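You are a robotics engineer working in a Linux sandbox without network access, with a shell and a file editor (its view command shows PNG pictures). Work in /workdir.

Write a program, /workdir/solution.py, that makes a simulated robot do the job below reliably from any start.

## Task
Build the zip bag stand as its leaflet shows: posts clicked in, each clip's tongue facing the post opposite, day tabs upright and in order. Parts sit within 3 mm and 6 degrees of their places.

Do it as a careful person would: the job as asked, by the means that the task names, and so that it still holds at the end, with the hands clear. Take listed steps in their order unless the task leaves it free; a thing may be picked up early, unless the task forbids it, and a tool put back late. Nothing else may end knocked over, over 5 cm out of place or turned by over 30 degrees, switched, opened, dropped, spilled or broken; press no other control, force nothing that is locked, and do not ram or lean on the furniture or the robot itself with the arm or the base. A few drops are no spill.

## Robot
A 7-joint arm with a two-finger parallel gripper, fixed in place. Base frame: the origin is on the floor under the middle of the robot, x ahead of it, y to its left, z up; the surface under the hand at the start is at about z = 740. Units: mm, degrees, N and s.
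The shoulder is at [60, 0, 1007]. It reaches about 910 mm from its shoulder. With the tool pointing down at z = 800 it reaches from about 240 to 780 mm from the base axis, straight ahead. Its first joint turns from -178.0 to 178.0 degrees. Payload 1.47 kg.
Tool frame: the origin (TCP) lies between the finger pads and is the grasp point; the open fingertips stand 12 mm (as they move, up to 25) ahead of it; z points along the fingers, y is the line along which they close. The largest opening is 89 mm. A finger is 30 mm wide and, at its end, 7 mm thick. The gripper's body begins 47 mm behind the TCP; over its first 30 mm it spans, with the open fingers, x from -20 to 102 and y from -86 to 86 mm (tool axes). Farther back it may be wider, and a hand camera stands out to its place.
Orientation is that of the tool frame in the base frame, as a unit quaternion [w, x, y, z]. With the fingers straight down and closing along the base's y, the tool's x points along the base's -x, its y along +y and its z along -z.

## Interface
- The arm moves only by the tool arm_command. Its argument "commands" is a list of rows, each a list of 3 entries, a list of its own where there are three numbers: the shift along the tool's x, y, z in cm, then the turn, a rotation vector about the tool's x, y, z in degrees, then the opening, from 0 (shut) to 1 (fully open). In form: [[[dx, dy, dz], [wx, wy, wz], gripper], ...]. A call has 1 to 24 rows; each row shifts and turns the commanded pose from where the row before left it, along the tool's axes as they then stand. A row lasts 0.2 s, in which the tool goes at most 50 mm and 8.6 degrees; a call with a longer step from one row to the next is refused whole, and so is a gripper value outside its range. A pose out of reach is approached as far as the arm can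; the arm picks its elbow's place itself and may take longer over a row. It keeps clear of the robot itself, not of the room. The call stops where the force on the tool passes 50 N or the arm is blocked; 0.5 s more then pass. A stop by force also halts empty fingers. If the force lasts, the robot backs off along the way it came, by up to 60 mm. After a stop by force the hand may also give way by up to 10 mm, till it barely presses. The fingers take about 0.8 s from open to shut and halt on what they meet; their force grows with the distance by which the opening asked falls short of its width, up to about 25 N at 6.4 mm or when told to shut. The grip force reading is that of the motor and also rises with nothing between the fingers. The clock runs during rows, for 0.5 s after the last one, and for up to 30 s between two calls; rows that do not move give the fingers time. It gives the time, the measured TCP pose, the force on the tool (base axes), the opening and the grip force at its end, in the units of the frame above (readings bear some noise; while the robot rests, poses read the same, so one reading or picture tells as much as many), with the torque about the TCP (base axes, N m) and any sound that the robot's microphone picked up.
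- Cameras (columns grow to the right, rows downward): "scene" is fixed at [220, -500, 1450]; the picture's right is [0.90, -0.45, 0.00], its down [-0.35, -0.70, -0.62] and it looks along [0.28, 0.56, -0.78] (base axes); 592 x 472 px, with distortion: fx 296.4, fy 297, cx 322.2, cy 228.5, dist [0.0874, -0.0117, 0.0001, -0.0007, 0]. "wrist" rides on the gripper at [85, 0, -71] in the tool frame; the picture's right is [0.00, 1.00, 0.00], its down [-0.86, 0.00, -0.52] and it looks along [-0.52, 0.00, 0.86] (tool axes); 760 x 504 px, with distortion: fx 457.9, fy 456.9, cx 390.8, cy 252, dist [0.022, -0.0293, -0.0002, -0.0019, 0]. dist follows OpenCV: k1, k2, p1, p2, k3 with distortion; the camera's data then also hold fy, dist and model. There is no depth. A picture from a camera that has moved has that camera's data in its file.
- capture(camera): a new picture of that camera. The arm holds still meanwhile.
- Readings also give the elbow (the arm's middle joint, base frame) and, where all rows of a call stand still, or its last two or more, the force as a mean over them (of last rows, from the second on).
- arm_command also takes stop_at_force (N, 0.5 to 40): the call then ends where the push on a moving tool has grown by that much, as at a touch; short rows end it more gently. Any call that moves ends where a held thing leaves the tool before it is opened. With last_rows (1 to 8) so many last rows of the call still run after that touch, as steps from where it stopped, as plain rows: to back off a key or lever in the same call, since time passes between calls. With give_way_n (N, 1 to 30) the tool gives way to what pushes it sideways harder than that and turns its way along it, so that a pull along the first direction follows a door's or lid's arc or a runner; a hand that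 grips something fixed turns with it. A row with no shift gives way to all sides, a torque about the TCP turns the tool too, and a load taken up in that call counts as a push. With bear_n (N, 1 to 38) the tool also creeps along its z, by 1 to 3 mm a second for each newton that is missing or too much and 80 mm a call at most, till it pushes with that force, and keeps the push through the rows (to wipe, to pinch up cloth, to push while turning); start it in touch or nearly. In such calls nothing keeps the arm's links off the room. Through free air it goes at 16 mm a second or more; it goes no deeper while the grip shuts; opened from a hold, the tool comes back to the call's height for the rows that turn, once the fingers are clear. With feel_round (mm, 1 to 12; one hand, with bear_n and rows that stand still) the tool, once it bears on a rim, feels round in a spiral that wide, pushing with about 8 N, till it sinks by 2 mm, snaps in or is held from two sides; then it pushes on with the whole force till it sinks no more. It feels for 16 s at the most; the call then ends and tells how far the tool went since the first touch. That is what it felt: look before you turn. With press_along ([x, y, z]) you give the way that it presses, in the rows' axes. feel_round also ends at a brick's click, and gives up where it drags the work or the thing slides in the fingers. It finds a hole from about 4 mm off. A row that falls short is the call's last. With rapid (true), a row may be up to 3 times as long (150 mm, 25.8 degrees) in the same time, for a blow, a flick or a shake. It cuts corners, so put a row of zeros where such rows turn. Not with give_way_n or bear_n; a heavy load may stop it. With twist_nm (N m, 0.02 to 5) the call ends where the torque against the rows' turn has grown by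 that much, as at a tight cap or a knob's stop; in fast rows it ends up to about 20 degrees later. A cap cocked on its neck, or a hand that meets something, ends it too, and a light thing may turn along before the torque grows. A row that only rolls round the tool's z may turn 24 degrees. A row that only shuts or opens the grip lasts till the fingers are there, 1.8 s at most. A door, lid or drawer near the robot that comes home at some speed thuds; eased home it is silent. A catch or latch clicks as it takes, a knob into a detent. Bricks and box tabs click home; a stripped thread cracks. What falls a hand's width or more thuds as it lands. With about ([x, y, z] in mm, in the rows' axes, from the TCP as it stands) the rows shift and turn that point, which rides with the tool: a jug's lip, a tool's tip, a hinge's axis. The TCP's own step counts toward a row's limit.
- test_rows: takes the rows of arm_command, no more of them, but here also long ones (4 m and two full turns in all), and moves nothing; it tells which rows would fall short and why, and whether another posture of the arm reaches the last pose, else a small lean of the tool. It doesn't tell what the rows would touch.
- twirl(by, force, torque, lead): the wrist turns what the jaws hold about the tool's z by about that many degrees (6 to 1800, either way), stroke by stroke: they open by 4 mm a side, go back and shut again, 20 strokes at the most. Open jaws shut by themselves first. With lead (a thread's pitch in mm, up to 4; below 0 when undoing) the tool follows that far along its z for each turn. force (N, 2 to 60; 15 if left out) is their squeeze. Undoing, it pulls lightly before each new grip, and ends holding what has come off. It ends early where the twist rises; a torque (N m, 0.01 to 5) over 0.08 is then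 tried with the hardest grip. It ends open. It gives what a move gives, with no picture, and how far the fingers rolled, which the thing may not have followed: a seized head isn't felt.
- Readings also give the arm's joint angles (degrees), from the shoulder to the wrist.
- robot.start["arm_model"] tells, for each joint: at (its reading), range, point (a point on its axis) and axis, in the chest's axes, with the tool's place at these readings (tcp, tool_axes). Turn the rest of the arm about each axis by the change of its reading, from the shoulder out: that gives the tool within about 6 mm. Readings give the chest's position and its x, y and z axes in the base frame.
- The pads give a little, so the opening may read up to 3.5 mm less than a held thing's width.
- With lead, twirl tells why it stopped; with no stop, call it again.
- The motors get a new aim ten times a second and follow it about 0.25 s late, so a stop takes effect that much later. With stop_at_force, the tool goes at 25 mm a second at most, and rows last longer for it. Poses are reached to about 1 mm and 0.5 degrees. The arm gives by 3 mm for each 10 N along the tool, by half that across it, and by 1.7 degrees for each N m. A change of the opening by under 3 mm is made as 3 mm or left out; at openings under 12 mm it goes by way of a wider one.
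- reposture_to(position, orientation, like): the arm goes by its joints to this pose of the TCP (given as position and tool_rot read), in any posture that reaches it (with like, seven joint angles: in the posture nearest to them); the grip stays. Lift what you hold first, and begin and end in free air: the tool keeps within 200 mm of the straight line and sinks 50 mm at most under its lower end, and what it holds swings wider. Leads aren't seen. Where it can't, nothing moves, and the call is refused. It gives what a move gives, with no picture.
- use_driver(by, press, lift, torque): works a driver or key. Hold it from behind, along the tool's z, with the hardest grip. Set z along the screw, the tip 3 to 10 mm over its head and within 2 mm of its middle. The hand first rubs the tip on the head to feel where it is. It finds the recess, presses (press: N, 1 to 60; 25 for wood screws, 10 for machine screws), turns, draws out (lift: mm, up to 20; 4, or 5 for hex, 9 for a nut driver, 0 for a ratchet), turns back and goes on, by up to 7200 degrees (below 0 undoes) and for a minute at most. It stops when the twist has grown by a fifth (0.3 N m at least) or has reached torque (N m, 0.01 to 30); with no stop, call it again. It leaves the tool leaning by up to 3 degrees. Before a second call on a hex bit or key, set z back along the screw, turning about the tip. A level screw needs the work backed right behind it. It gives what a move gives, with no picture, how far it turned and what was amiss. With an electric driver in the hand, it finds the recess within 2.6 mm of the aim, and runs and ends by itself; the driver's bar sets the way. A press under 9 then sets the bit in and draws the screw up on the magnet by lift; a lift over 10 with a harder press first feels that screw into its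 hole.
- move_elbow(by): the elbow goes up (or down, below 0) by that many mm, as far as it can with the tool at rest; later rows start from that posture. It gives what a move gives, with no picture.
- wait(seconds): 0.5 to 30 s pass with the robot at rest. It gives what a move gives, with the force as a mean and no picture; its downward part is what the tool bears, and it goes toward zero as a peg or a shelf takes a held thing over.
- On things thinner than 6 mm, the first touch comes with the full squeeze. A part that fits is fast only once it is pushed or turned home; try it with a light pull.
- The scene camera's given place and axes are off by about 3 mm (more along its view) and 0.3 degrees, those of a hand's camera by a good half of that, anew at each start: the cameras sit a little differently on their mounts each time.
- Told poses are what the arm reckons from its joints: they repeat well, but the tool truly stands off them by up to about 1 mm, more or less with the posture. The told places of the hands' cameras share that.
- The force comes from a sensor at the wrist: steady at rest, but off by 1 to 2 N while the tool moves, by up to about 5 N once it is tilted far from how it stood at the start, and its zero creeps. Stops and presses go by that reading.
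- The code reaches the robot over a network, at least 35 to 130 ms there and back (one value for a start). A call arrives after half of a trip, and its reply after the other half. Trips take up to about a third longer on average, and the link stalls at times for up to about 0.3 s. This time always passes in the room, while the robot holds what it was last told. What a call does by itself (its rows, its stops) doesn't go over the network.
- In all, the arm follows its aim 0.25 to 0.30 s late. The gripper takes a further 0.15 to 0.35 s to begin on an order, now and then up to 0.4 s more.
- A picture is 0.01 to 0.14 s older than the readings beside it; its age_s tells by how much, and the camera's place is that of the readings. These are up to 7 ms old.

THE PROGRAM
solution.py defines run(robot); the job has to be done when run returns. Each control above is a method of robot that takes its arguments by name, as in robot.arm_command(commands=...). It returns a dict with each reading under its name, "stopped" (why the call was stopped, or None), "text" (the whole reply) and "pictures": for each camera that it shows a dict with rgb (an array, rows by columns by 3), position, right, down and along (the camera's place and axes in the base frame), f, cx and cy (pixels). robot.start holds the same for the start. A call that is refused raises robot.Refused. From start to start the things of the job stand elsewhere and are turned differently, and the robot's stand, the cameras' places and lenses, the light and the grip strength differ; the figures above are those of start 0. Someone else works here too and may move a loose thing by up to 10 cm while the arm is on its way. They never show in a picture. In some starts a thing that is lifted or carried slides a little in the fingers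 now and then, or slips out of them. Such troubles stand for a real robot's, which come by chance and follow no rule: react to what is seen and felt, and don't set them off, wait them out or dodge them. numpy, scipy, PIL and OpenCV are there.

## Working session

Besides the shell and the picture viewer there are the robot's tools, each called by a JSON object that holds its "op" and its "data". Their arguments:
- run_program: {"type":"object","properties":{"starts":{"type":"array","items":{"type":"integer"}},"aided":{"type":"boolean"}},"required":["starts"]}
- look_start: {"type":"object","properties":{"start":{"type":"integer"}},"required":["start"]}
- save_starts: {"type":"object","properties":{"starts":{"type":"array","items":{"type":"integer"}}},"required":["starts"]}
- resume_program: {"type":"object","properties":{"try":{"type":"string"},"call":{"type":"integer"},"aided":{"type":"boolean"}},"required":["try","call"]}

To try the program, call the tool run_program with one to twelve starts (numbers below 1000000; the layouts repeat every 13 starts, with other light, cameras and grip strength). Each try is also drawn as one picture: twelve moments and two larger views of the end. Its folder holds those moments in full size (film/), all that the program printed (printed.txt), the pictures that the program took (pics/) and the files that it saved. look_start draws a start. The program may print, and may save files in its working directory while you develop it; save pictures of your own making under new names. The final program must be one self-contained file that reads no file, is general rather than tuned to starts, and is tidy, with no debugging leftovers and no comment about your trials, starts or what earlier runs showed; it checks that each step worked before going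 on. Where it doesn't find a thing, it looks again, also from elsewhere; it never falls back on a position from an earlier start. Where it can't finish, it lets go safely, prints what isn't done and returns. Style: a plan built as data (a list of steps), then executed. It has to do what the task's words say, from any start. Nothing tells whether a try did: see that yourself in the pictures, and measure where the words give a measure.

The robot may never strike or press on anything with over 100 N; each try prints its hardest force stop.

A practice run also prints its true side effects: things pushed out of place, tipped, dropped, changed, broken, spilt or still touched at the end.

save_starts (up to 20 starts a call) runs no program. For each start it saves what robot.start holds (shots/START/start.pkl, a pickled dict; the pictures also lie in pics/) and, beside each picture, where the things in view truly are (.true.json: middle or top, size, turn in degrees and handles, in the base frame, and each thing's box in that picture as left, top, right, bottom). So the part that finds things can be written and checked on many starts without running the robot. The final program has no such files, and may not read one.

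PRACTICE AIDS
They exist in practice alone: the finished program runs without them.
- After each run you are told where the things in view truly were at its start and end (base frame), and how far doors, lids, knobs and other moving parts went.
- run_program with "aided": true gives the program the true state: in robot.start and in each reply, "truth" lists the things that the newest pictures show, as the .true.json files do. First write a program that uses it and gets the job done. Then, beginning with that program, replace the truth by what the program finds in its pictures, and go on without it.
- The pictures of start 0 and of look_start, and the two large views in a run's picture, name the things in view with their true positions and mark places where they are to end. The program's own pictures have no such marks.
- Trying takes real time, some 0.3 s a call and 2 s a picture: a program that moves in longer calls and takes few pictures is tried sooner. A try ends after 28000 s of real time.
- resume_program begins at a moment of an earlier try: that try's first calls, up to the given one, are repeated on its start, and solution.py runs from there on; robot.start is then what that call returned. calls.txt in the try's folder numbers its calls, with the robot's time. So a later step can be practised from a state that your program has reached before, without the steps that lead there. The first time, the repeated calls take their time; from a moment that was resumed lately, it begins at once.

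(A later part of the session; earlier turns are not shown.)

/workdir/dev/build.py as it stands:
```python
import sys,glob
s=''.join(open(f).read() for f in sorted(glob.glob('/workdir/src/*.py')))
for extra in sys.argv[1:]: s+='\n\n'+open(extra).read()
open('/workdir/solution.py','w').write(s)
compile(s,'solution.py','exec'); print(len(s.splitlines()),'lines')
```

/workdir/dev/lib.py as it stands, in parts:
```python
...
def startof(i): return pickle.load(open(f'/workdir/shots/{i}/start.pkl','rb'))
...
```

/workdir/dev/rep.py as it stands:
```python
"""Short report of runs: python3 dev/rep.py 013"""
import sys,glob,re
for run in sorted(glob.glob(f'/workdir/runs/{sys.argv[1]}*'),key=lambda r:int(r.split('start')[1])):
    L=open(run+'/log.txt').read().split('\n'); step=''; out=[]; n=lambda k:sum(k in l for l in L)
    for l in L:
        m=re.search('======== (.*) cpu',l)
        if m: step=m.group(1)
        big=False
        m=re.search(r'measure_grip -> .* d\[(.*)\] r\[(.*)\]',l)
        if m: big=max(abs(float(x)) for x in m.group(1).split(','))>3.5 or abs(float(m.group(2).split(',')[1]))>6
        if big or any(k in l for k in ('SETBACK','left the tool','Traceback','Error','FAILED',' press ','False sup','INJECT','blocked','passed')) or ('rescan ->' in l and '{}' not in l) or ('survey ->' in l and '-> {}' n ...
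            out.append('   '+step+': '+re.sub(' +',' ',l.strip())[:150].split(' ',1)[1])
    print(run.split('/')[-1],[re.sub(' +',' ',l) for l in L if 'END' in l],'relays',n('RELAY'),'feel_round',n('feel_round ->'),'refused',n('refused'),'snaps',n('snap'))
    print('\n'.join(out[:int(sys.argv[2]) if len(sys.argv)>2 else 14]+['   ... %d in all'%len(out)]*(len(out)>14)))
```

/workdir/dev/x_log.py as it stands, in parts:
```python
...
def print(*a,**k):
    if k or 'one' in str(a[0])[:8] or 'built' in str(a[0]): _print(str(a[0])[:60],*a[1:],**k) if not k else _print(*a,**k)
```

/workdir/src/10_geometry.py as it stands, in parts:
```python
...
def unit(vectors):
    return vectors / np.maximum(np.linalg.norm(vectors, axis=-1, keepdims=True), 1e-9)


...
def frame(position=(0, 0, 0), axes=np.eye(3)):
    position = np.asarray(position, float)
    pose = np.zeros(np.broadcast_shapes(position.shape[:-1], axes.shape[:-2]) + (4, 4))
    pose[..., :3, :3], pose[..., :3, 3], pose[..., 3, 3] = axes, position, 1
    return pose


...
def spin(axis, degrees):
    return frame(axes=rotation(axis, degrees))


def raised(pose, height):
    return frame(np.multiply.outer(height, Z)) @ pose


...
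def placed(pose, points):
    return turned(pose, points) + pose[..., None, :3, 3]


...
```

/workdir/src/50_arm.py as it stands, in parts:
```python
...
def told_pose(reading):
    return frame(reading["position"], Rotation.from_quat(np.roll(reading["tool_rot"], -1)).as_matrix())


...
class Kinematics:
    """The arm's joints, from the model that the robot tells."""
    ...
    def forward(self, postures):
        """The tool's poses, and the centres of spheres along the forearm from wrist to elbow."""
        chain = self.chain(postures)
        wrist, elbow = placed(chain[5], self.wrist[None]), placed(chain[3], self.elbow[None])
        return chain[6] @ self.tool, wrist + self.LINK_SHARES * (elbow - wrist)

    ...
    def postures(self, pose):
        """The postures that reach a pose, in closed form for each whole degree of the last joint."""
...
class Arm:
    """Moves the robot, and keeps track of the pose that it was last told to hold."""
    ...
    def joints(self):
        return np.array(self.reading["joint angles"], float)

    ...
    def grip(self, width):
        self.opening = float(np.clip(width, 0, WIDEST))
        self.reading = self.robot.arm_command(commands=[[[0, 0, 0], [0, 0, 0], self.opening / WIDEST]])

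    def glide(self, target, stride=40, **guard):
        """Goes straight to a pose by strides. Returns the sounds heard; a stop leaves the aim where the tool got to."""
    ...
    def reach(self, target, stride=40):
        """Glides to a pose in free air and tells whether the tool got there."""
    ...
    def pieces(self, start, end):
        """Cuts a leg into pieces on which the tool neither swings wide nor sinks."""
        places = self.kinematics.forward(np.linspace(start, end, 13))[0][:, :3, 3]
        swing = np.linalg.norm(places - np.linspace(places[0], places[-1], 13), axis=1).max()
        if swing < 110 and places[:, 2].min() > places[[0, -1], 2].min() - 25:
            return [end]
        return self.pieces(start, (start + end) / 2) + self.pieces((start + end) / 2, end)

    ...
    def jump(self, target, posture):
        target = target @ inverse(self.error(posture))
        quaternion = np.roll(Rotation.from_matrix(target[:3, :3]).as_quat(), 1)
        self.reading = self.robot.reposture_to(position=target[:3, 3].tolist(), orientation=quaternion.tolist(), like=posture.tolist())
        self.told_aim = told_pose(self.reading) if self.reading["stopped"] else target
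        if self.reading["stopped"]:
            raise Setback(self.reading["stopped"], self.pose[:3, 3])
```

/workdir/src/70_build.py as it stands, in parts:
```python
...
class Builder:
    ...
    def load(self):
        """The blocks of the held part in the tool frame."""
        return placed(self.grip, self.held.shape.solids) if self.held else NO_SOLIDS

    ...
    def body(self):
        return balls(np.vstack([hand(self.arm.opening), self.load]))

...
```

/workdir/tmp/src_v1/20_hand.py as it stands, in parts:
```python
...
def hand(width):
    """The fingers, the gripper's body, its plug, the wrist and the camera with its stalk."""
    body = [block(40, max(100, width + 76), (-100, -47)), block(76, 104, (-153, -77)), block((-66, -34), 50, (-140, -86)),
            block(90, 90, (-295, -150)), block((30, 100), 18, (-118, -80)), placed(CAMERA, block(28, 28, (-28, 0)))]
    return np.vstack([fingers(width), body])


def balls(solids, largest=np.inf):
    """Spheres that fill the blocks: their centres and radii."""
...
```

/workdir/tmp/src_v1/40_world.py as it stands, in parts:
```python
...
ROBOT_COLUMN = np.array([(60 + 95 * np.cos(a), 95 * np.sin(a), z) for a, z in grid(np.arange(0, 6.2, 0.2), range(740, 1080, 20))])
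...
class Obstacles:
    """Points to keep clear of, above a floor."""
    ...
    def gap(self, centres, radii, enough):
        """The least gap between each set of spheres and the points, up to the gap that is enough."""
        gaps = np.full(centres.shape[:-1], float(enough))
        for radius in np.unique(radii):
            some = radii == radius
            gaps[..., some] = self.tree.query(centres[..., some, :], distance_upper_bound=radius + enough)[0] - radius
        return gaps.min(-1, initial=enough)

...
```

```bash
cd /workdir; python3 dev/rep.py 013 30; grep -h refused runs/013*/log.txt | cut -c1-220 | awk '{$1="";$2="";print}' | sort | uniq -c | sort -rn | head -70
```

```text
013_start1 ['1285.9 c691 END cpu 133 rss 333'] relays 4 feel_round 4 refused 21 snaps 6
   front right post: c243 !! pick SETBACK there is no clear way
   front right post: c245 !! pick SETBACK there is no clear way
   front right post: c247 !! pick SETBACK there is no clear way
   front right post: c250 !! pick SETBACK there is no clear way
   front right post: c253 !! pick SETBACK there is no clear way
   front right post: c255 !! pick SETBACK there is no clear way
   front right post: c260 !! pick SETBACK there is no clear way
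   front right post: c263 !! pick SETBACK there is no clear way
   front right post: c277 measure_grip -> pic 70 sup 0.29 d[-1.72, 0.22, -25.96] r[-0.0, -25.3, 0.1]
   front right post: c287 !! lay_down SETBACK the post did not stay where it was laid
   front right post: c321 !! line_up SETBACK the arm finds no way there
   front right post: c331 measure_grip -> pic 77 sup 0.89 d[2.88, 0.07, 3.99] r[-0.1, 0.5, 0.1]
   back rail: c358 !! lift SETBACK the rail slipped out
   back rail: c359 glide -> short [0.2 0. 0.7] F[ 0.2 0.4 -0.4] w0.0 {} STOP stopped in row 1: the held thing left the tool; th
   back left clip: c429 !! pick SETBACK the clip lies otherwise than it seemed
   front right clip: c555 !! pick SETBACK the fingers did not close squarely on the clip
   WED tab: c661 measure_grip -> pic 142 sup 0.80 d[1.17, 0.09, -0.94] r[-0.1, -9.0, 0.1]
   ... 17 in all
013_start2 [' 895.5 c518 END cpu 85 rss 359'] relays 1 feel_round 4 refused 67 snaps 6
   front left post: c179 measure_grip -> pic 55 sup 0.93 d[-4.23, 0.33, -2.79] r[-0.1, -1.9, 0.2]
   front right clip: c442 !! line_up SETBACK there is no clear way
   front right clip: c448 !! line_up SETBACK there is no clear way
   front right clip: c454 !! line_up SETBACK there is no clear way
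   front right clip: c460 !! line_up SETBACK there is no clear way
   front right clip: c466 !! line_up SETBACK there is no clear way
   front right clip: c472 !! line_up SETBACK there is no clear way
   front right clip: c478 !! line_up SETBACK there is no clear way
   front right clip: c484 !! line_up SETBACK there is no clear way
   front right clip: c490 !! line_up SETBACK there is no clear way
   front right clip: c496 !! line_up SETBACK there is no clear way
   front right clip: c502 !! line_up SETBACK there is no clear way
   front right clip: c508 !! line_up SETBACK there is no clear way
013_start4 [' 533.6 c379 END cpu 67 rss 353'] relays 0 feel_round 0 refused 10 snaps 2
   back middle post: c132 !! seat SETBACK the part did not find its seat
   back middle post: c137 measure_grip -> pic 50 sup 0.30 d[-7.79, 0.03, -17.33] r[0.0, -23.9, -0.0]
   back middle post: c137 !! locate_base SETBACK the base is not where it was seen
   back middle post: c159 rescan -> {'rail': 1, 'clip': 5}
   back middle post: c162 measure_grip -> pic 60 sup 0.29 d[13.55, -0.09, 0.29] r[0.0, -45.7, 0.0]
   back middle post: c162 !! locate_base SETBACK the base is not where it was seen
   back middle post: c182 rescan -> {'clip': 5}
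   back middle post: c185 measure_grip -> pic 70 sup 0.47 d[-9.53, 0.04, -1.17] r[0.0, -51.2, 0.1]
   back middle post: c185 !! locate_base SETBACK the base is not where it was seen
   back middle post: c205 rescan -> {'clip': 5}
   back middle post: c205 !! line_up SETBACK the grip does not suit the seat
   back middle post: c215 !! lay_down SETBACK the post did not stay where it was laid
   back middle post: c225 rescan -> {'post': 5, 'clip': 5}
   back middle post: c238 !! locate_base SETBACK the base is not where it was seen
   back middle post: c259 rescan -> {'post': 5}
   back middle post: c262 !! locate_base SETBACK the base is not where it was seen
   back middle post: c285 rescan -> {'post': 5}
   back middle post: c288 !! locate_base SETBACK the base is not where it was seen
   back middle post: c318 !! locate_base SETBACK the base is not where it was seen
   back middle post: c343 !! locate_base SETBACK the base is not where it was seen
   back middle post: c369 !! locate_base SETBACK the base is not where it was seen
   back middle post: c379 !! lay_down SETBACK the post did not stay where it was laid
   ... 22 in all
013_start7 ['1269.7 c802 END cpu 137 rss 346'] relays 1 feel_round 2 refused 30 snaps 6
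   back left post: c101 measure_grip -> pic 45 sup 0.77 d[1.88, -0.11, 3.71] r[-0.1, -2.6, -0.0]
   front left post: c180 !! line_up SETBACK the arm finds no way there
   back right clip: c367 !! pick SETBACK there is no clear way
   back right clip: c377 !! line_up SETBACK the grip does not suit the seat
   MON tab: c504 is_seated -> MON tab False sup 0.88 d[-2.01, -0.43, -1.7] r[-0.0, -1.1, -0.1]
   MON tab: c517 is_seated -> MON tab False sup 0.52 d[-2.27, -0.01, -2.49] r[-0.6, 0.7, 0.3]
   MON tab: c517 !! inspect SETBACK not in its seat: MON tab
   MON tab: c543 !! pick SETBACK the MON tab is not where it was seen
   MON tab: c572 !! pick SETBACK the MON tab is not where it was seen
   MON tab: c614 rescan -> {'MON tab': 0}
   MON tab: c614 !! choose SETBACK no MON tab can be taken
   MON tab: c707 rescan -> {'MON tab': 0}
   MON tab: c707 !! choose SETBACK no MON tab can be taken
   MON tab: c801 rescan -> {'MON tab': 0}
   MON tab: c801 !! choose SETBACK no MON tab can be taken
   ... 15 in all
013_start8 [' 350.2 c353 END cpu 52 rss 343'] relays 0 feel_round 0 refused 133 snaps 3
   back right post: c143 reposture_to None the held thing left the tool; the commanded pose is now the measured one
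   back right post: c143 !! line_up SETBACK the held thing left the tool; the commanded pose is now the measured one
   back right post: c143 !! recover SETBACK the post slipped out
   front left post: c208 !! line_up SETBACK the arm finds no way there
   front left post: c220 !! line_up SETBACK the arm finds no way there
   front left post: c232 !! line_up SETBACK the arm finds no way there
   front left post: c244 !! line_up SETBACK the arm finds no way there
   front left post: c256 !! line_up SETBACK the arm finds no way there
   front left post: c269 !! line_up SETBACK the arm finds no way there
   front left post: c282 !! line_up SETBACK the arm finds no way there
   front left post: c295 !! line_up SETBACK the arm finds no way there
   front left post: c307 !! line_up SETBACK the arm finds no way there
   front left post: c319 !! line_up SETBACK the arm finds no way there
   front left post: c331 !! line_up SETBACK the arm finds no way there
   front left post: c343 !! line_up SETBACK the arm finds no way there
   front left post: c353 !! lay_down SETBACK the arm finds no way there
   ... 16 in all
013_start9 ['1275.5 c861 END cpu 118 rss 349'] relays 0 feel_round 10 refused 137 snaps 6
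   back left post: c109 is_seated -> back left post False sup 0.89 d[3.53, -0.19, 0.52] r[-0.0, 0.2, -0.2]
   front left post: c179 glide -> short [ 1.4 -0.2 39.8] F[-0.5 -0.2 -0.7] w0.0 {'stop_at_force': 10} STOP stopped in row 7: the held thing left the tool; th
   front left post: c179 !! lift SETBACK the post slipped out
   front middle post: c244 press
   back left clip: c345 !! seat SETBACK the part did not find its seat
   back left clip: c358 !! seat SETBACK the part did not find its seat
   back left clip: c378 reposture_to None the arm was blocked; the commanded pose is now the measured one
   back left clip: c378 !! rescan SETBACK the arm was blocked; the commanded pose is now the measured one
   back left clip: c381 reposture_to None the arm was blocked (forearm on the robot's body); the commanded pose is now the measured one
   back left clip: c381 !! rescan SETBACK the arm was blocked (forearm on the robot's body); the commanded pose is now the measured one
   back left clip: c384 reposture_to None the arm was blocked (forearm on the robot's body); the commanded pose is now the measured one
   back left clip: c384 !! rescan SETBACK the arm was blocked (forearm on the robot's body); the commanded pose is now the measured one
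   back left clip: c387 reposture_to None the arm was blocked (forearm on the robot's body); the commanded pose is now the measured one
   back left clip: c387 !! rescan SETBACK the arm was blocked (forearm on the robot's body); the commanded pose is now the measured one
   back left clip: c390 reposture_to None the arm was blocked (forearm on the robot's body); the commanded pose is now the measured one
   back left clip: c390 !! rescan SETBACK the arm was blocked (forearm on the robot's body); the commanded pose is now the measured one
   back left clip: c393 reposture_to None the arm was blocked (arm near the robot's body); the commanded pose is now the measured one
   back left clip: c393 !! rescan SETBACK the arm was blocked (arm near the robot's body); the commanded pose is now the measured one
   back left clip: c396 reposture_to None the arm was blocked (arm near the robot's body); the commanded pose is now the measured one
   back left clip: c396 !! rescan SETBACK the arm was blocked (arm near the robot's body); the commanded pose is now the measured one
   back left clip: c399 reposture_to None the arm was blocked (forearm on the robot's body); the commanded pose is now the measured one
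   back left clip: c399 !! rescan SETBACK the arm was blocked (forearm on the robot's body); the commanded pose is now the measured one
   back right clip: c488 !! pick SETBACK the fingers did not close squarely on the clip
   front left clip: c547 reposture_to thud the held thing left the tool; the commanded pose is now the measured one
   front left clip: c547 !! line_up SETBACK the held thing left the tool; the commanded pose is now the measured one
   front left clip: c547 !! recover SETBACK the clip slipped out
   front left clip: c548 glide -> short [0. 0.1 0.3] F[ 0.3 0.8 -0.3] w0.0 {} STOP stopped in row 1: the held thing left the tool; th
   front left clip: c576 measure_grip -> pic 140 sup 0.28 d[2.17, -0.08, -1.6] r[-0.0, 8.0, -0.0]
   front left clip: c579 measure_grip -> pic 141 sup 0.80 d[-0.66, 0.25, 0.17] r[-0.0, -6.7, 0.0]
   front left clip: c580 !! line_up SETBACK the part or the base has shifted
   ... 57 in all
     10   refused reposture_to [ 60. 15. -89. 46. -3. 93. -17.] it found no way there; nothing moved
     10   refused reposture_to [ 28. 22. -60. 33. -12. 83. -61.] it found no way there; nothing moved
      6   refused reposture_to [ 59. 7. -88. 42. -8. 91. -19.] it found no way there; nothing moved
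      6   refused reposture_to [ 29. 19. -61. 29. -13. 84. -62.] it found no way there; nothing moved
      4   refused reposture_to [ 59. 7. -89. 42. -8. 91. -19.] it found no way there; nothing moved
      4   refused reposture_to [ 29. 18. -61. 29. -13. 84. -62.] it found no way there; nothing moved
      3   refused reposture_to [-87. -49. 41. 117. -17. 12. 109.] it found no way there; nothing moved
      3   refused reposture_to [-84. -51. 34. 114. -20. 19. 114.] it found no way there; nothing moved
      3   refused reposture_to [-79. -58. 35. 125. -17. 16. 113.] it found no way there; nothing moved
      3   refused reposture_to [-78. -58. 35. 125. -17. 16. 112.] it found no way there; nothing moved
      3   refused reposture_to [-72. -74. 38. 147. 61. 82. -52.] it found no way there; nothing moved
      3   refused reposture_to [-67. -45. 20. 144. 42. 64. -65.] it found no way there; nothing moved
      3   refused reposture_to [-64. -5. 39. 97. -96. -14. 89.] it found no way there; nothing moved
      2   refused reposture_to [-87. -48. 52. 128. -3. 11. 96.] it found no way there; nothing moved
      2   refused reposture_to [-87. -48. 48. 124. -9. 7. 102.] it found no way there; nothing moved
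      2   refused reposture_to [-87. -48. 48. 123. -9. 6. 102.] it found no way there; nothing moved
      2   refused reposture_to [-87. -44. 49. 118. -3. 18. 92.] it found no way there; nothing moved
      2   refused reposture_to [-86. -49. 41. 118. -16. 13. 109.] it found no way there; nothing moved
      2   refused reposture_to [-86. -48. 48. 124. -9. 7. 102.] it found no way there; nothing moved
      2   refused reposture_to [-84. -51. 34. 115. -20. 19. 114.] it found no way there; nothing moved
      2   refused reposture_to [-81. -39. 38. 92. -61. -2. 98.] it found no way there; nothing moved
      2   refused reposture_to [-80. -41. 38. 103. -61. -11. 101.] it found no way there; nothing moved
      2   refused reposture_to [-79. -51. 41. 126. -14. 8. 107.] it found no way there; nothing moved
      2   refused reposture_to [-76. -49. 36. 113. -60. -14. 103.] it found no way there; nothing moved
      2   refused reposture_to [-75. -40. 50. 138. -13. 11. 68.] it found no way there; nothing moved
      2   refused reposture_to [-74. -49. 34. 107. -60. -7. 101.] it found no way there; nothing moved
      2   refused reposture_to [-73. -49. 33. 108. -60. -6. 100.] it found no way there; nothing moved
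      2   refused reposture_to [-72. -48. 33. 97. -59. 4. 99.] it found no way there; nothing moved
      2   refused reposture_to [-69. -46. 21. 144. 44. 65. -66.] it found no way there; nothing moved
      2   refused reposture_to [-66. -5. 43. 92. -91. -10. 84.] it found no way there; nothing moved
      2   refused reposture_to [-65. -6. 40. 93. -96. -10. 92.] it found no way there; nothing moved
      2   refused reposture_to [-64. -8. 39. 99. -96. -13. 90.] it found no way there; nothing moved
      2   refused reposture_to [-63. -3. 45. 77. -88. 5. 77.] it found no way there; nothing moved
      2   refused reposture_to [-63. -10. 39. 98. -89. -11. 84.] it found no way there; nothing moved
      2   refused reposture_to [-62. -10. 38. 99. -89. -11. 84.] it found no way there; nothing moved
      2   refused reposture_to [-61. -5. 37. 93. -90. -10. 83.] it found no way there; nothing moved
      2   refused reposture_to [-59. -33. 37. 127. -66. -4. 48.] it found no way there; nothing moved
      2   refused reposture_to [-58. -14. 36. 96. -85. -6. 81.] it found no way there; nothing moved
      2   refused reposture_to [-55. 2. 33. 107. -28. 46. 56.] it found no way there; nothing moved
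      2   refused reposture_to [-55. 2. 33. 107. -27. 46. 55.] it found no way there; nothing moved
      2   refused reposture_to [-54. -18. 36. 93. -83. 3. 80.] it found no way there; nothing moved
      2   refused reposture_to [-51. 7. 29. 107. -28. 41. 52.] it found no way there; nothing moved
      2   refused reposture_to [-50. 8. 29. 112. -28. 37. 49.] it found no way there; nothing moved
      2   refused reposture_to [-50. 1. 25. 113. -35. 26. 59.] it found no way there; nothing moved
      2   refused reposture_to [-47. -3. 24. 121. -28. 39. 50.] it found no way there; nothing moved
      2   refused reposture_to [ 30. 18. -61. 30. -13. 83. -62.] it found no way there; nothing moved
      2   refused reposture_to [ 108. 65. -143. 136. 69. 69. 131.] it found no way there; nothing moved
      1   refused reposture_to [126. 38. -76. 159. 140. -16. -48.] it found no way there; nothing moved
      1   refused reposture_to [-98. 35. 78. 109. 153. -25. -14.] it found no way there; nothing moved
      1   refused reposture_to [-95. -44. 78. 163. 102. 28. -66.] it found no way there; nothing moved
      1   refused reposture_to [-89. -39. 48. 105. -3. 28. 88.] it found no way there; nothing moved
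      1   refused reposture_to [-87. 26. 64. 124. 6. 4. 140.] it found no way there; nothing moved
      1   refused reposture_to [-87. -48. 48. 124. -9. 6. 102.] it found no way there; nothing moved
      1   refused reposture_to [-87. -48. 45. 122. -10. 17. 103.] it found no way there; nothing moved
      1   refused reposture_to [-86. 19. 87. 108. -71. 29. -7.] it found no way there; nothing moved
      1   refused reposture_to [-86. -49. 41. 117. -16. 12. 109.] it found no way there; nothing moved
      1   refused reposture_to [-85. -51. 34. 114. -20. 18. 114.] it found no way there; nothing moved
      1   refused reposture_to [-85. -39. 49. 112. 8. 37. 76.] it found no way there; nothing moved
      1   refused reposture_to [-84. -38. 48. 112. 6. 37. 77.] it found no way there; nothing moved
      1   refused reposture_to [-83. -43. 55. 133. 9. 19. 82.] it found no way there; nothing moved
      1   refused reposture_to [-83. -43. 55. 133. 9. 19. 81.] it found no way there; nothing moved
      1   refused reposture_to [-83. -43. 48. 126. 1. 25. 89.] it found no way there; nothing moved
      1   refused reposture_to [-83. -41. 51. 124. 8. 27. 79.] it found no way there; nothing moved
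      1   refused reposture_to [-82. -41. 51. 124. 8. 28. 79.] it found no way there; nothing moved
      1   refused reposture_to [-81. -46. 41. 123. -3. 31. 94.] it found no way there; nothing moved
      1   refused reposture_to [-81. -41. 38. 102. -61. -11. 101.] it found no way there; nothing moved
      1   refused reposture_to [-80. -50. 45. 130. -8. 12. 101.] it found no way there; nothing moved
      1   refused reposture_to [-80. -50. 41. 125. -14. 7. 107.] it found no way there; nothing moved
      1   refused reposture_to [-80. -42. 37. 104. -61. -11. 100.] it found no way there; nothing moved
      1   refused reposture_to [-80. -42. 37. 104. -61. -10. 100.] it found no way there; nothing moved
```

```bash
cd /workdir; head -c 2500 runs/013_start8/calls.txt; echo; ls runs/013_start8 | head -50; python3 -c "
import pickle
s=pickle.load(open('shots/0/start.pkl','rb'))
print(s['arm_model']); print(s['text'])"
```

```text
1 1.0 s arm_command
2 3.0 s arm_command
3 6.2 s reposture_to
4 6.2 s capture
5 8.1 s reposture_to
6 8.2 s capture
7 9.6 s reposture_to
8 9.6 s capture
9 14.6 s reposture_to
10 16.8 s reposture_to
11 16.8 s capture
12 18.1 s reposture_to
13 18.2 s capture
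14 19.4 s reposture_to
15 19.5 s capture
16 20.6 s reposture_to
17 20.6 s capture
18 21.7 s reposture_to
19 21.8 s capture
20 23.2 s reposture_to
21 23.3 s capture
22 26.2 s reposture_to
23 26.2 s capture
24 27.8 s reposture_to
25 27.8 s capture
26 29.7 s reposture_to
27 29.8 s capture
28 30.9 s reposture_to
29 31.0 s capture
30 33.0 s reposture_to
31 33.0 s capture
32 34.2 s reposture_to
33 34.2 s capture
34 35.4 s reposture_to
35 35.5 s capture
36 36.7 s reposture_to
37 36.8 s capture
38 37.9 s reposture_to
39 38.0 s capture
40 40.2 s reposture_to
41 40.2 s capture
42 42.1 s reposture_to
43 42.2 s capture
44 43.4 s reposture_to
45 43.5 s capture
46 45.4 s reposture_to
47 45.4 s capture
48 46.5 s reposture_to
49 46.5 s capture
50 47.6 s reposture_to
51 47.6 s capture
52 50.5 s reposture_to
53 50.6 s capture
54 52.5 s reposture_to
55 52.5 s capture
56 53.6 s reposture_to
57 53.7 s capture
58 54.9 s reposture_to
59 54.9 s capture
60 56.3 s reposture_to
61 56.4 s capture
62 57.3 s reposture_to
63 57.4 s capture
64 58.9 s reposture_to
65 59.0 s capture
66 60.3 s reposture_to
67 60.3 s capture
68 61.6 s reposture_to
69 61.6 s capture
70 63.5 s reposture_to
71 63.5 s capture
72 64.5 s reposture_to
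73 64.6 s capture
74 65.8 s reposture_to
75 65.9 s capture
76 67.0 s reposture_to
77 67.0 s capture
78 69.2 s reposture_to
79 69.2 s capture
80 72.9 s reposture_to
81 73.0 s capture
82 75.0 s reposture_to
83 75.0 s capture
84 78.0 s reposture_to
85 78.1 s capture
86 80.2 s reposture_to
87 80.3 s capture
88 105.9 s arm_command
89 107.8 s reposture_to
90 107.8 s capture
91 108.8 s arm_command
92 114.0 s arm_command
93 115.5 s arm_command
94 116.7 s arm_command
95 120.3 s arm_command
96 120.3 s capture
97 124.6 s reposture_to
98 128.3 s reposture_to
99 131.7 s arm_command
100 131.7 s capture
101 132.7 s arm_command
102 136.0 s arm_command
103 139.4 s arm_command
104 140.3 s arm_command
105 141.9 s arm_command
106 144.1 s arm_command
107 144.1 s capture
108 147.7 s arm_command
109 150.4 s arm_command
110 152.5 s reposture_to
111 154.3 s reposture_to
112 154.3 s capture
113 155.3 s arm_command
114 160.3 s arm_command
115 161.8 s arm_command
116 163.0 s arm_command
117 166.6 s arm_command
118 166.6 s capture
119 169.4 s rep
calls.txt
caps.jsonl
film
film.png
log.txt
pics
printed.txt
solution.py
w_back_left_post.pkl
w_back_middle_post.pkl
w_back_right_post.pkl
w_end.pkl
w_front_left_post.pkl
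{'at': [91.88, -43.68, -62.14, 120.47, -37.89, 84.97, -137.88], 'range': [[-175.0, 175.0], [-116.0, 118.0], [-175.0, 175.0], [-3.0, 181.0], [-175.0, 175.0], [-95.0, 178.0], [-175.0, 175.0]], 'point': [[60.0, 0.0, 0.0], [60.0, 0.0, 0.0], [66.6, -202.2, 211.9], [112.4, -183.0, 228.8], [401.9, 13.5, 259.5], [401.9, 13.5, 259.5], [458.4, 64.1, 162.4]], 'axis': [[0.0, 0.0, 1.0], [-0.9995, -0.0328, 0.0], [0.0226, -0.6903, 0.7232], [-0.4881, 0.6237, 0.6106], [0.7405, 0.6662, -0.0886], [-0.6689, 0.7434, -0.0015], [0.0003, -0.0017, -1.0]], 'slides': [False, False, False, False, False, False, False], 'tcp': [458.4, 63.9, 12.6], 'tool_axes': [[-1.0, 0.0025, -0.0003], [0.0025, 1.0, -0.0017], [0.0003, -0.0017, -1.0]]}
time_s: 0.0
position: [458.3, 64.0, 1019.7]
tool_rot: [0.0, 0.001, 1.0, -0.001]
wrist_force: [0.0, 0.0, 0.0]
moment: [0.0, 0.0, 0.0]
width: 88.8
gripper_force: 0.1
joint angles: [91.9, -43.7, -62.1, 120.5, -37.9, 85.0, -137.9]
elbow: [112.9, -182.9, 1236.0]
chest position: [-0.1, -0.0, 1007.0]
chest axes: [[1.0, 0.0004, 0.0], [-0.0004, 1.0, 0.0], [0.0, 0.0, 1.0]]
```

```bash
cd /workdir; cat > dev/x_rep.py <<'EOF'
import json
def run(robot):
    arm=Arm(robot); K=arm.kinematics
    K.low[3],K.low[5],K.high[5]=10,-90,170
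    rng=np.random.default_rng(int(abs(robot.start['position'][1]*1000+robot.start['pictures']['wrist']['f']*1000)))
    out=open('rep.jsonl','a'); body=balls(hand(0)); arm.grip(0); arm.reach(raised(arm.aim,60))
    col=Obstacles(ROBOT_COLUMN,0)
    fails=0; n=0
    while n<450:
        near=rng.random()<0.4 or fails>2
        if near:
            q=arm.joints+rng.normal(0,rng.choice([5,15,30]),7)
            if ((q<K.low)|(q>K.high)).any(): continue
            pose=K.forward(q)[0]
            if pose[2,2]>-0.2: continue
        else:
            pose=frame((rng.uniform(280,780),rng.uniform(-450,450),rng.uniform(950,1250)))@spin(Z,rng.uniform(0,360))@spin(X,rng.uniform(0,65))@spin(Z,rng.uniform(0,360))@spin(X,180)
            Q=K.postures(pose)
            if not len(Q): continue
            q=Q[rng.integers(len(Q))]
        poses,links=K.forward(np.linspace(arm.joints,q,25))
        pts=placed(poses,body[0])
        if pts[...,2].min()<930 or links[...,2].min()<1000 or pts[...,1].min()<-560 or pts[...,0].max()>800 or pose[0,3]<260: continue
        if col.gap(pts,body[1],60).min()<50: continue
        if len(arm.pieces(arm.joints,q))>1: continue
        q0=arm.joints; t0=arm.reading['time_s']; n+=1
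        try:
            arm.jump(pose,q); res='ok'; fails=0
        except robot.Refused as e: res='refused '+str(e); fails+=1
        except Setback as e: res='stopped '+str(e)
        rec=dict(q0=q0.tolist(),q=q.round(2).tolist(),res=res,q1=arm.joints.tolist(),dt=arm.reading['time_s']-t0)
        print(json.dumps(rec),file=out,flush=True)
        if fails>12:
            here=arm.pose; arm.told_aim=told_pose(arm.reading)
            way=np.array([520,0,1100])-here[:3,3]
            arm.glide(frame(unit(way)*min(80,np.linalg.norm(way)))@here)
            print(json.dumps(dict(q0=q0.tolist(),res='escape '+str(arm.reading['stopped']),q1=arm.joints.tolist())),file=out,flush=True); fails=6
EOF
python3 dev/build.py dev/x_rep.py
```

```text
1657 lines
```

{"op": "run_program", "data": {"starts": [2,3,5], "aided": true}}

```text
start 2: the program ran to its end; ended at 858 s after 452 calls; force stops 0; side effects: none; picture: runs/014_start2/film.png
truly, at the start (base frame, mm): grey rail middle [720.0, -252.0, 747.0], turned -85.0 degrees; grey rail middle [775.0, -250.0, 747.0], turned -90.0 degrees; green bag clip middle [517.0, -569.0, 753.0], turned 101.0 degrees; green bag clip middle [517.0, -510.0, 753.0], turned 69.0 degrees; green bag clip middle [609.0, -581.0, 753.0], turned -68.0 degrees; green bag clip middle [589.0, -503.0, 753.0], turned -90.0 degrees; green bag clip middle [465.0, -449.0, 753.0], turned 99.0 degrees; green bag clip middle [378.0, -547.0, 753.0], turned 83.0 degrees; yellow day tab middle [735.0, -5.0, 769.0], turned -90.0 degrees; red day tab middle [773.0, -5.0, 769.0], turned -90.0 degrees; blue day tab middle [697.0, -5.0, 769.0], turned -90.0 degrees; white post middle [636.0, 89.0, 749.0], turned 49.0 degrees; white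 post middle [376.0, -20.0, 749.0], turned -130.0 degrees; white post middle [842.0, 32.0, 749.0], turned -17.0 degrees; white post middle [376.0, -230.0, 749.0], turned -129.0 degrees; white post middle [713.0, 65.0, 749.0], turned -126.0 degrees
truly, at the end (base frame, mm): grey rail middle [720.0, -252.0, 747.0], turned -85.0 degrees; grey rail middle [775.0, -250.0, 747.0], turned -90.0 degrees; green bag clip middle [517.0, -569.0, 753.0], turned 101.0 degrees; green bag clip middle [517.0, -510.0, 753.0], turned 69.0 degrees; green bag clip middle [609.0, -581.0, 753.0], turned -68.0 degrees; green bag clip middle [589.0, -503.0, 753.0], turned -90.0 degrees; green bag clip middle [465.0, -449.0, 753.0], turned 99.0 degrees; green bag clip middle [378.0, -547.0, 753.0], turned 83.0 degrees; yellow day tab middle [735.0, -5.0, 769.0], turned -90.0 degrees; red day tab middle [773.0, -5.0, 769.0], turned -90.0 degrees; blue day tab middle [697.0, -5.0, 769.0], turned -90.0 degrees; white post middle [636.0, 89.0, 749.0], turned 49.0 degrees; white post middle [376.0, -20.0, 749.0], turned -130.0 degrees; white post middle [842.0, 32.0, 749.0], turned -17.0 degrees; white post middle [376.0, -230.0, 749.0], turned -129.0 degrees; white post middle [713.0, 65.0, 749.0], turned -126.0 degrees

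start 3: the program ran to its end; ended at 854 s after 452 calls; force stops 0; side effects: none; picture: runs/014_start3/film.png
truly, at the start (base frame, mm): grey rail middle [719.0, -257.0, 747.0], turned -87.0 degrees; grey rail middle [787.0, -281.0, 747.0], turned -92.0 degrees; green bag clip middle [534.0, -490.0, 753.0], turned -80.0 degrees; green bag clip middle [327.0, -423.0, 753.0], turned 160.0 degrees; green bag clip middle [403.0, -216.0, 753.0], turned 99.0 degrees; green bag clip middle [661.0, -479.0, 753.0], turned 34.0 degrees; green bag clip middle [438.0, -161.0, 753.0], turned 130.0 degrees; green bag clip middle [481.0, -560.0, 753.0], turned -18.0 degrees; yellow day tab middle [735.0, -5.0, 769.0], turned -90.0 degrees; red day tab middle [773.0, -5.0, 769.0], turned -90.0 degrees; blue day tab middle [697.0, -5.0, 769.0], turned -90.0 degrees; white post middle [651.0, -62.0, 805.0], turned -101.0 degrees; white post middle [776.0, 89.0, 749.0], turned 81.0 degrees; white post middle [347.0, -18.0, 749.0], turned -121.0 degrees; white post middle [530.0, 95.0, 750.0], turned 57.0 degrees; white post middle [753.0, -78.0, 749.0], turned -104.0 degrees
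truly, at the end (base frame, mm): grey rail middle [719.0, -257.0, 747.0], turned -87.0 degrees; grey rail middle [787.0, -281.0, 747.0], turned -92.0 degrees; green bag clip middle [534.0, -490.0, 753.0], turned -80.0 degrees; green bag clip middle [327.0, -423.0, 753.0], turned 160.0 degrees; green bag clip middle [403.0, -216.0, 753.0], turned 99.0 degrees; green bag clip middle [661.0, -479.0, 753.0], turned 34.0 degrees; green bag clip middle [438.0, -161.0, 753.0], turned 130.0 degrees; green bag clip middle [481.0, -560.0, 753.0], turned -18.0 degrees; yellow day tab middle [735.0, -5.0, 769.0], turned -90.0 degrees; red day tab middle [773.0, -5.0, 769.0], turned -90.0 degrees; blue day tab middle [697.0, -5.0, 769.0], turned -90.0 degrees; white post middle [651.0, -62.0, 805.0], turned -101.0 degrees; white post middle [776.0, 89.0, 749.0], turned 81.0 degrees; white post middle [347.0, -18.0, 749.0], turned -121.0 degrees; white post middle [530.0, 95.0, 750.0], turned 57.0 degrees; white post middle [753.0, -78.0, 749.0], turned -104.0 degrees

start 5: the simulator could not run this start; take another
```

```bash
cd /workdir; cat > dev/t20.py <<'EOF'
from lib import *
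R=[]
for run in sorted(glob.glob('/workdir/runs/014*')):
    if os.path.exists(run+'/rep.jsonl'): R+=[json.loads(l) for l in open(run+'/rep.jsonl')]
print(Counter(r['res'][:70] for r in R))
K=Kinematics(startof(2))
np.set_printoptions(precision=0)
for r in R:
    if r['res']=='ok':
        d=np.abs(np.array(r['q1'])-r['q']).max()
        if d>5: print('differs',np.array(r['q']),np.array(r['q1']))
for r in R:
    if r['res']!='ok' and 'q' in r:
        q0,q=np.array(r['q0']),np.array(r['q']); T,L=K.forward(q)
        print(r['res'][:7],q0,q,'d',np.abs(q-q0).max().round(),'tcp',T[:3,3],'elb',L[-1],'wr',L[0])
EOF
python3 dev/t20.py | head -150
```

```text
Counter({'ok': 1082, 'refused it found no way there; nothing moved': 21})
differs [  24.   98. -162.  113.   49.  157.  142.] [  50.   87. -149.  118.   48.  137.  165.]
differs [ 151.   32. -156.  127. -147.  -48.  -78.] [ 145.   34. -153.  128. -143.  -49.  -82.]
differs [ 155.   22. -148.  116. -153.  -47. -116.] [ 150.   24. -145.  116. -149.  -48. -120.]
differs [ 132.   13. -137.  121. -124.  -46. -116.] [ 125.   15. -132.  121. -120.  -48. -119.]
differs [ 119.  -20. -134.   91. -169.  -64. -149.] [ 114.  -22. -126.   90. -173.  -63. -145.]
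differs [ 132.   60. -148.  108. -109.  -83.   71.] [ 73. -48.  -5. 134. -37.  49. -26.]
differs [ 36. -14. -38. 127. -79.  68. -32.] [ 30. -13. -33. 127. -78.  66. -32.]
differs [163. -35. -86.  62.   9.  93. -97.] [ 162.  -32.  -91.   62.   15.   94. -100.]
differs [ 156.  -41.  -94.   67.   14.   82. -109.] [ 156.  -38.  -99.   67.   20.   83. -112.]
differs [  96.   90. -128.   80.   44.  147. -155.] [  99.   86. -122.   81.   42.  143. -150.]
differs [ 100.   80. -125.   75.   45.  145. -154.] [ 103.   76. -119.   76.   42.  141. -149.]
differs [ 104.   63. -116.   65.   40.  140. -148.] [ 107.   59. -111.   66.   36.  137. -144.]
differs [  84.   41. -110.   64.   33.  126. -160.] [  89.   33. -102.   65.   24.  122. -153.]
differs [  90.    6.  -86.   47.   25.  127. -164.] [  90.    3.  -80.   48.   20.  126. -161.]
differs [  38.   72.   92.   35. -106.  137. -130.] [  38.   70.   84.   34.  -98.  135. -130.]
differs [  37.   68.   95.   74. -132.  161. -129.] [  36.   64.   91.   74. -123.  158. -125.]
differs [  41.   75.   96.   71. -118.  128. -118.] [  42.   71.   90.   71. -111.  125. -116.]
differs [ -14.   68.  125.   88. -119.  141.  125.] [ -16.   65.  122.   88. -114.  138.  127.]
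differs [  33.   74.  114.   63. -100.   84.  153.] [ 31.  71. 109.  63. -95.  81. 153.]
differs [ 18.  74.  91.  61. -77.  55. 148.] [ 18.  72.  86.  61. -71.  52. 146.]
differs [ 37.  58.  89.  47. -88.  59. 138.] [ 38.  56.  84.  47. -83.  57. 138.]
differs [ 16.  44.  16.  21.   2. 103. 137.] [ 15.  40.  15.  27.   3. 100. 137.]
differs [-106.  -32.  149.   72.  -20.   88.    4.] [-101.  -34.  142.   72.  -16.   87.    2.]
differs [-106.  -32.  152.   73.  -10.   86.    7.] [-101.  -34.  145.   73.   -6.   85.    5.]
differs [-120.  -39.  125.   20.    6.  109.   48.] [-116.  -37.  124.   26.    4.  106.   48.]
differs [-131.  -56.  124.   39.  -22.  111.   59.] [-129.  -57.  118.   39.  -18.  111.   57.]
differs [-134.  -62.  122.   20.   13.  111.   10.] [-136.  -62.  133.   17.    4.  111.   12.]
differs [-93. -60. 122.  11.   9.  82.  -4.] [-83. -51. 130.  33.  -5.  72.  -2.]
differs [-85. -77.  53.  86.  56.  64.  -8.] [-70. -53.  70.  90.  17.  49.  12.]
differs [-78.   8.  71.  78.  13.  74.  50.] [-73.   6.  65.  78.  14.  75.  49.]
differs [ -4.  -3.  -4. 104.  31.  63. -92.] [-12.  -4.   3. 104.  32.  63. -92.]
differs [  99.   61. -116.   62.   32.  107.   -1.] [104.  35. -80.  63.  -6. 101.  21.]
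differs [ 58.  64. -68.  28.  -6.  80.  -9.] [ 54.  63. -55.  22. -18.  84.  -8.]
differs [  85.    9. -145.   70.   48.   73.  -26.] [  79.   10. -141.   70.   50.   74.  -27.]
differs [  -8.   95. -136.  106.  102.  145.  153.] [  -3.   90. -132.  106.   96.  140.  152.]
differs [  23.   60.  -90.   33.   49.  130. -159.] [  24.   58.  -84.   35.   43.  127. -158.]
differs [-32.  43. -81.  33.  80. 140. -26.] [-32.  41. -74.  34.  73. 137. -26.]
differs [-19.  37. -65.  22.  84. 120. -12.] [-16.  35. -62.  27.  78. 119. -14.]
differs [-26.  61. -13.  12.  70. 118.  59.] [-27.  51.   0.  30.  54. 112.  53.]
differs [-18.  44.  -5.  14.  41. 106.  62.] [-19.  34.   3.  32.  33.  99.  58.]
differs [-67.  33.  20.  25.  29.  96.  56.] [-66.  31.  14.  28.  34.  96.  54.]
differs [-87. -18.  22.  51.  60.  80.  62.] [-82. -18.  20.  52.  56.  78.  63.]
differs [-23.   0.  36.  47.  -2. 101.   2.] [-29.   0.  42.  47.  -3. 101.   2.]
differs [ 57.  30. -43.  50.  33. 123.  -8.] [ 54.  29. -36.  49.  31. 122.  -6.]
differs [  71.   56.  -84.   65.   46.  131. -149.] [  70.   51.  -78.   66.   42.  128. -146.]
differs [  47.   58. -122.   54.   67.   82. -157.] [  49.   56. -117.   54.   61.   80. -155.]
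differs [ 71.  37. -83. 122.  77.  -5. -91.] [ 71.  35. -83. 123.  72.  -7. -86.]
differs [  26.   69. -114.   88.   40.   69.   39.] [  32.   53. -103.   90.   18.   61.   51.]
differs [  46.   79. -138.   48.   35.  145.  -83.] [ 51.  39. -53.  51. -17. 138. -34.]
differs [ 140. -101.   -3.   73.  -92.  134.  -63.] [ 98. -62. -77.  78. -18.  89. -89.]
differs [112. -86. -44.  64. -20. 130. 120.] [ 107.  -33. -127.   62.   32.  137.   64.]
differs [-70.  -1.  44.  68.  33. 155. -35.] [-62.  -1.  37.  68.  33. 155. -35.]
differs [ -10.   73.  137.  118. -118.  169.  169.] [  0. -34.  40. 122. -36.  75. 150.]
differs [-155.  -48.   78.   68.    6.  115.  -86.] [-153.  -43.   84.   68.    1.  114.  -82.]
differs [-155.   25.  166.  122.  -23.   91.   50.] [-146.   26.  159.  122.  -26.   93.   52.]
differs [-149.   11.  167.  101.  -41.   96.   44.] [-140.   11.  159.  101.  -42.   98.   45.]
differs [-104.    9.  160.   83.  -25.   98.   64.] [-97.   9. 155.  83. -27.  99.  64.]
differs [-36.  -1.  85.  24. -22. 112.  10.] [-39.  -0.  92.  23. -26. 113.  11.]
differs [-60.  22. 135.  14.  -5. 114.  45.] [-62.  21. 132.  15.   0. 114.  44.]
differs [-90.  -2. 107.  75.   1. 111. 170.] [-83.  -4.  99.  75.   2. 111. 169.]
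differs [-66. -50.  50. 102. -13.  88. 142.] [-16. -20.  34.  98. -44. 106. 169.]
differs [-94. -65.  45. 103.  33.  88. 164.] [ 22.  14. -13.  61. 146. -95.  32.]
differs [ 19.  20.  39.  25. 161. -81.  93.] [ 20.  20.  33.  25. 165. -81.  92.]
differs [  7.  -8.  27. 110. 166. -39. 103.] [ 14.  -8.  22. 110. 164. -39. 106.]
differs [ 45.   5. -19. 118. 136. -25.  63.] [ 34.   4.  -6. 119. 132. -26.  67.]
differs [ 19.   3. -11. 128.  97. -16.  79.] [ 32.   3. -24. 128.  96. -15.  81.]
differs [-69.  10.  53.  56.  39. 103. 136.] [-65.  10.  48.  55.  39. 104. 136.]
differs [-94. -92.  49.  90.  22.  96.  39.] [-73. -44.  86.  89. -29.  99.  79.]
differs [-84. -11. 117.  40.  -6.  87. 105.] [-81. -13. 110.  40.  -1.  87. 103.]
differs [-129.  -26.  169.   82.   20.  108. -164.] [-122.  -27.  160.   82.   23.  109. -167.]
differs [-107.  -16.  161.   74.   19.   92. -142.] [-103.  -16.  156.   73.   20.   92. -142.]
differs [-102.    3.  152.   81.  -11.  119. -127.] [ -92.    3.  142.   81.  -11.  119. -127.]
differs [-106.  -20.  138.   75.   13.   87. -118.] [-102.  -22.  133.   74.   16.   88. -119.]
differs [-97.  80. 147. 118. -28. 117.  93.] [-130.   59.  146.  121.  -13.  105.   65.]
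differs [-126.   64.  144.  111.   -6.  113.   97.] [-138.   56.  145.  112.   -0.  112.   86.]
differs [-90.  62.  88.  75. -67. 102. 166.] [-89.  58.  83.  75. -62.  99. 164.]
differs [ -47.   61.  154.   43. -125.  145.  -40.] [ -50.   59.  148.   42. -115.  142.  -38.]
differs [ -50.   61.  138.   88. -123.  132.  -31.] [-86.  29. 122.  86. -77.  95. -26.]
differs [-60.  51. 125.  99. -91. 135. -47.] [-66.  44. 123.  99. -85. 128. -48.]
differs [-142.   45.  169.  128.   -3.   68.   24.] [-136.   46.  166.  128.   -7.   69.   28.]
differs [-128.   56.  144.  102.  -28.   46.   53.] [-74. -30.  14.  97.  78.  79.  -5.]
differs [-82.   3.  12.  75.  22.  82.  -8.] [-88.   3.  18.  76.  22.  81.  -8.]
differs [-83.   3.  55.  34.  10.  98.  39.] [-60.   1.  27.  35.  16.  98.  37.]
differs [  66.   77. -152.   91.  109.  139.   77.] [ 119.   34. -124.   93.   47.   85.   87.]
differs [  39.   63. -110.   99.  -11.   75.  -75.] [ 44.  18. -80.  94. -55.  99. -46.]
differs [ 130.  -33. -157.   58.   35.   67. -130.] [ 126.  -34. -148.   58.   29.   65. -128.]
differs [ 133.  -28. -146.   54.   25.   65. -126.] [ 129.  -30. -138.   53.   19.   64. -124.]
differs [ 134.  -30. -124.   52.   25.   59. -115.] [ 132.  -32. -118.   52.   20.   58. -114.]
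differs [ 90.   4. -75. 109.   6. 128. -33.] [ 81.   3. -65. 109.   6. 128. -32.]
differs [  44.   84. -111.   60.  150.  106. -168.] [  44.   81. -106.   59.  145.  104. -170.]
differs [  43.   79. -119.   63.  147.  100. -166.] [  45.   76. -115.   63.  141.   98. -168.]
differs [  42.   53. -130.   54.  132.   97. -160.] [  44.   51. -126.   53.  126.   95. -161.]
differs [  25.   61. -117.   58.  106.  133. -134.] [  26.   58. -112.   57.  100.  130. -135.]
differs [  39.   55. -115.   63.  101.  132. -127.] [  41.   52. -110.   63.   95.  129. -127.]
differs [  48.   63. -124.   63.   71.   97.  -96.] [  50.   60. -120.   62.   66.   94.  -95.]
differs [  74.   41. -126.   24.   76.   98.  -92.] [  76.   40. -116.   25.   64.   95.  -92.]
differs [  49.   47. -133.   42.   82.  149.  -88.] [  52.   45. -128.   42.   76.  146.  -88.]
differs [  91.   43. -144.   54.  104.  137.  -48.] [  94.   42. -141.   54.   99.  135.  -49.]
differs [  16.  100. -160.  102.   72.  155.  -26.] [  60.   66. -127.  108.   45.  110.    2.]
differs [  91.    5. -111.  106.   71.   86.  -13.] [  86.    6. -106.  105.   72.   87.  -13.]
differs [  91.  -16. -124.  114.   29.   99.  -32.] [  86.  -18. -118.  114.   28.   98.  -30.]
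differs [  98.  -33. -140.   92.   24.  127.  -16.] [  93.  -35. -133.   92.   23.  126.  -13.]
differs [  84.  -28. -138.   98.   28.  123.   -5.] [  79.  -30. -132.   99.   26.  122.   -3.]
differs [ -61.  -40.   62.   92.   13.  126. -162.] [ -56.  -35.   63.   92.   10.  124. -156.]
differs [ 11.  -8. -45. 107. -15.  89.  24.] [  5.  -7. -39. 108. -15.  89.  23.]
differs [161. -79. -44.  89. -61. 164.  13.] [144. -61. -58.  93. -54. 145.  -5.]
differs [162. -49. -53.  83. -40. 112. -26.] [152. -39. -57.  85. -30. 106. -34.]
differs [ -2.  58. -69.  34.  29.  53. 158.] [ -3.  56. -63.  35.  22.  53. 160.]
differs [ 58.   2. -69.  90.  14.  23. 164.] [ 46.   1. -56.  90.  12.  22. 166.]
differs [ -30.   96. -166.   93.  125.  161.   46.] [  31.   33. -106.   95.   36.   88.   58.]
differs [  57.    5.  -57.   82.    0.   99. -148.] [  48.    5.  -48.   82.   -1.   99. -147.]
differs [ 76. -63. -44.  96. -44. 122.  -9.] [ 64. -51. -48.  98. -34. 113. -19.]
differs [108.  24. -65.  68. -11. 116. -19.] [104.  22. -59.  68. -14. 116. -17.]
differs [  34.   56. -104.   64.   58.  142. -120.] [  35.   52.  -98.   65.   53.  138. -117.]
differs [  36.   24.  -97.   60.   32.  159. -109.] [  38.   20.  -92.   60.   31.  156. -103.]
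differs [  -8.   60. -103.   37.    9.  100.  -41.] [ -9.  50. -72.  36. -20. 101. -32.]
differs [ 133.    1.  -95.   92.    9.   58. -105.] [ 126.    5.  -90.   92.   14.   59. -109.]
differs [ 124.  -24. -111.   92.   23.   65. -129.] [ 122.  -28. -106.   92.   18.   64. -126.]
differs [ 135.  -86.  -47.   77. -122.  124.  137.] [ 133.  -83.  -51.   76. -117.  120.  138.]
differs [ 102.  -81.  -16.   92. -130.  166.   81.] [ 28. -32. -51.  93. -45.  98.  77.]
differs [ -1.   3.   9. 108.  25.  49. -38.] [ -9.   3.  17. 108.  24.  49. -37.]
differs [-13.   8.  25. 103.  16.  41. -37.] [ -6.   7.  18. 103.  17.  41. -37.]
differs [  3.   4.  14.  98.  19.  44. -38.] [ -3.   4.  20.  98.  18.  44. -37.]
differs [-76. -21. 130.  92. -30.  92. 103.] [-71. -24. 123.  92. -27.  91. 101.]
differs [-73. -17. 126.  80. -24.  90. 103.] [-69. -19. 120.  80. -21.  90. 101.]
differs [-122.   29.  147.  119.  -20.   98.   72.] [-117.   31.  144.  118.  -22.   99.   74.]
differs [-132.   11.  164.  110.  -27.  114.   84.] [-124.   12.  156.  110.  -27.  114.   85.]
differs [-127.    5.  161.  102.  -13.  107.   90.] [-118.    6.  153.  102.  -14.  107.   91.]
differs [-111.  -20.  136.   94.   -4.   58.   87.] [-106.  -22.  130.   94.   -0.   59.   84.]
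differs [-111.  -42.  150.   73.   63.   46.  103.] [-107.  -44.  143.   72.   68.   49.  102.]
differs [-96. -23. 151.  78.  72.  51.  76.] [-92. -24. 145.  78.  74.  52.  76.]
differs [-90. -24. 144.  70.  68.  55.  84.] [-87. -25. 139.  70.  70.  57.  84.]
differs [-95. -23. 144.  70.  68.  52. 103.] [-91. -24. 138.  70.  71.  54. 102.]
differs [-168.  -49.  159.   40.  -27.  103. -161.] [-165.  -50.  152.   40.  -21.  102. -163.]
differs [-117.   -9.   28.   51.   53.   84. -127.] [-111.   -9.   24.   51.   51.   83. -126.]
differs [ -97.  -46.   56.   71.   24.   99. -170.] [ -74.  -22.   69.   72.   -9.   95. -149.]
differs [-71. -17. 143.  66. -28. 110. 142.] [-65. -19. 135.  67. -25. 109. 141.]
differs [-146.  -32.  150.   79.   61.   90.  137.] [-142.  -34.  143.   79.   64.   92.  136.]
differs [-139.  -61.  159.   26.   86.   84.  142.] [-139.  -63.  153.   23.   92.   85.  143.]
differs [-101.  -99.   21.  100.  104.  163.  -89.] [-79. -86.  42.  99.  80. 140. -90.]
differs [ -45.   14.   16.  119.   52.   -4. -137.] [ -49.   14.   20.  120.   46.   -4. -133.]
differs [ -43.    6.   18.  119.   45.    0. -142.] [ -48.    6.   23.  120.   41.   -0. -139.]
differs [-41.  11.  68.  98. -30.  45. -11.] [-37.   9.  62.  98. -28.  44. -13.]
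differs [ 159.  -25. -133.  107.   36.   93.  -18.] [ 153.  -27. -126.  107.   33.   91.  -15.]
differs [ 125.   10. -128.  117.   60.  110.  -40.] [ 119.   12. -123.  117.   61.  111.  -41.]
differs [ 18.   0.  18.  51. -86. 121. -12.] [ 12.   0.  24.  51. -87. 121. -12.]
differs [  4.  -6.  28.  57. -88. 118. -14.] [ 10.  -6.  23.  58. -89. 119. -14.]
differs [ 41.  -9.  23.  69. -79. 109. -24.] [ 34. -10.  28.  70. -77. 108. -24.]
differs [ 60.  -7.  -7.  44. -53. 107. -63.] [ 53.  -8.  -3.  44. -51. 106. -63.]Exception ignored on flushing sys.stdout:
BrokenPipeError: [Errno 32] Broken pipe
```

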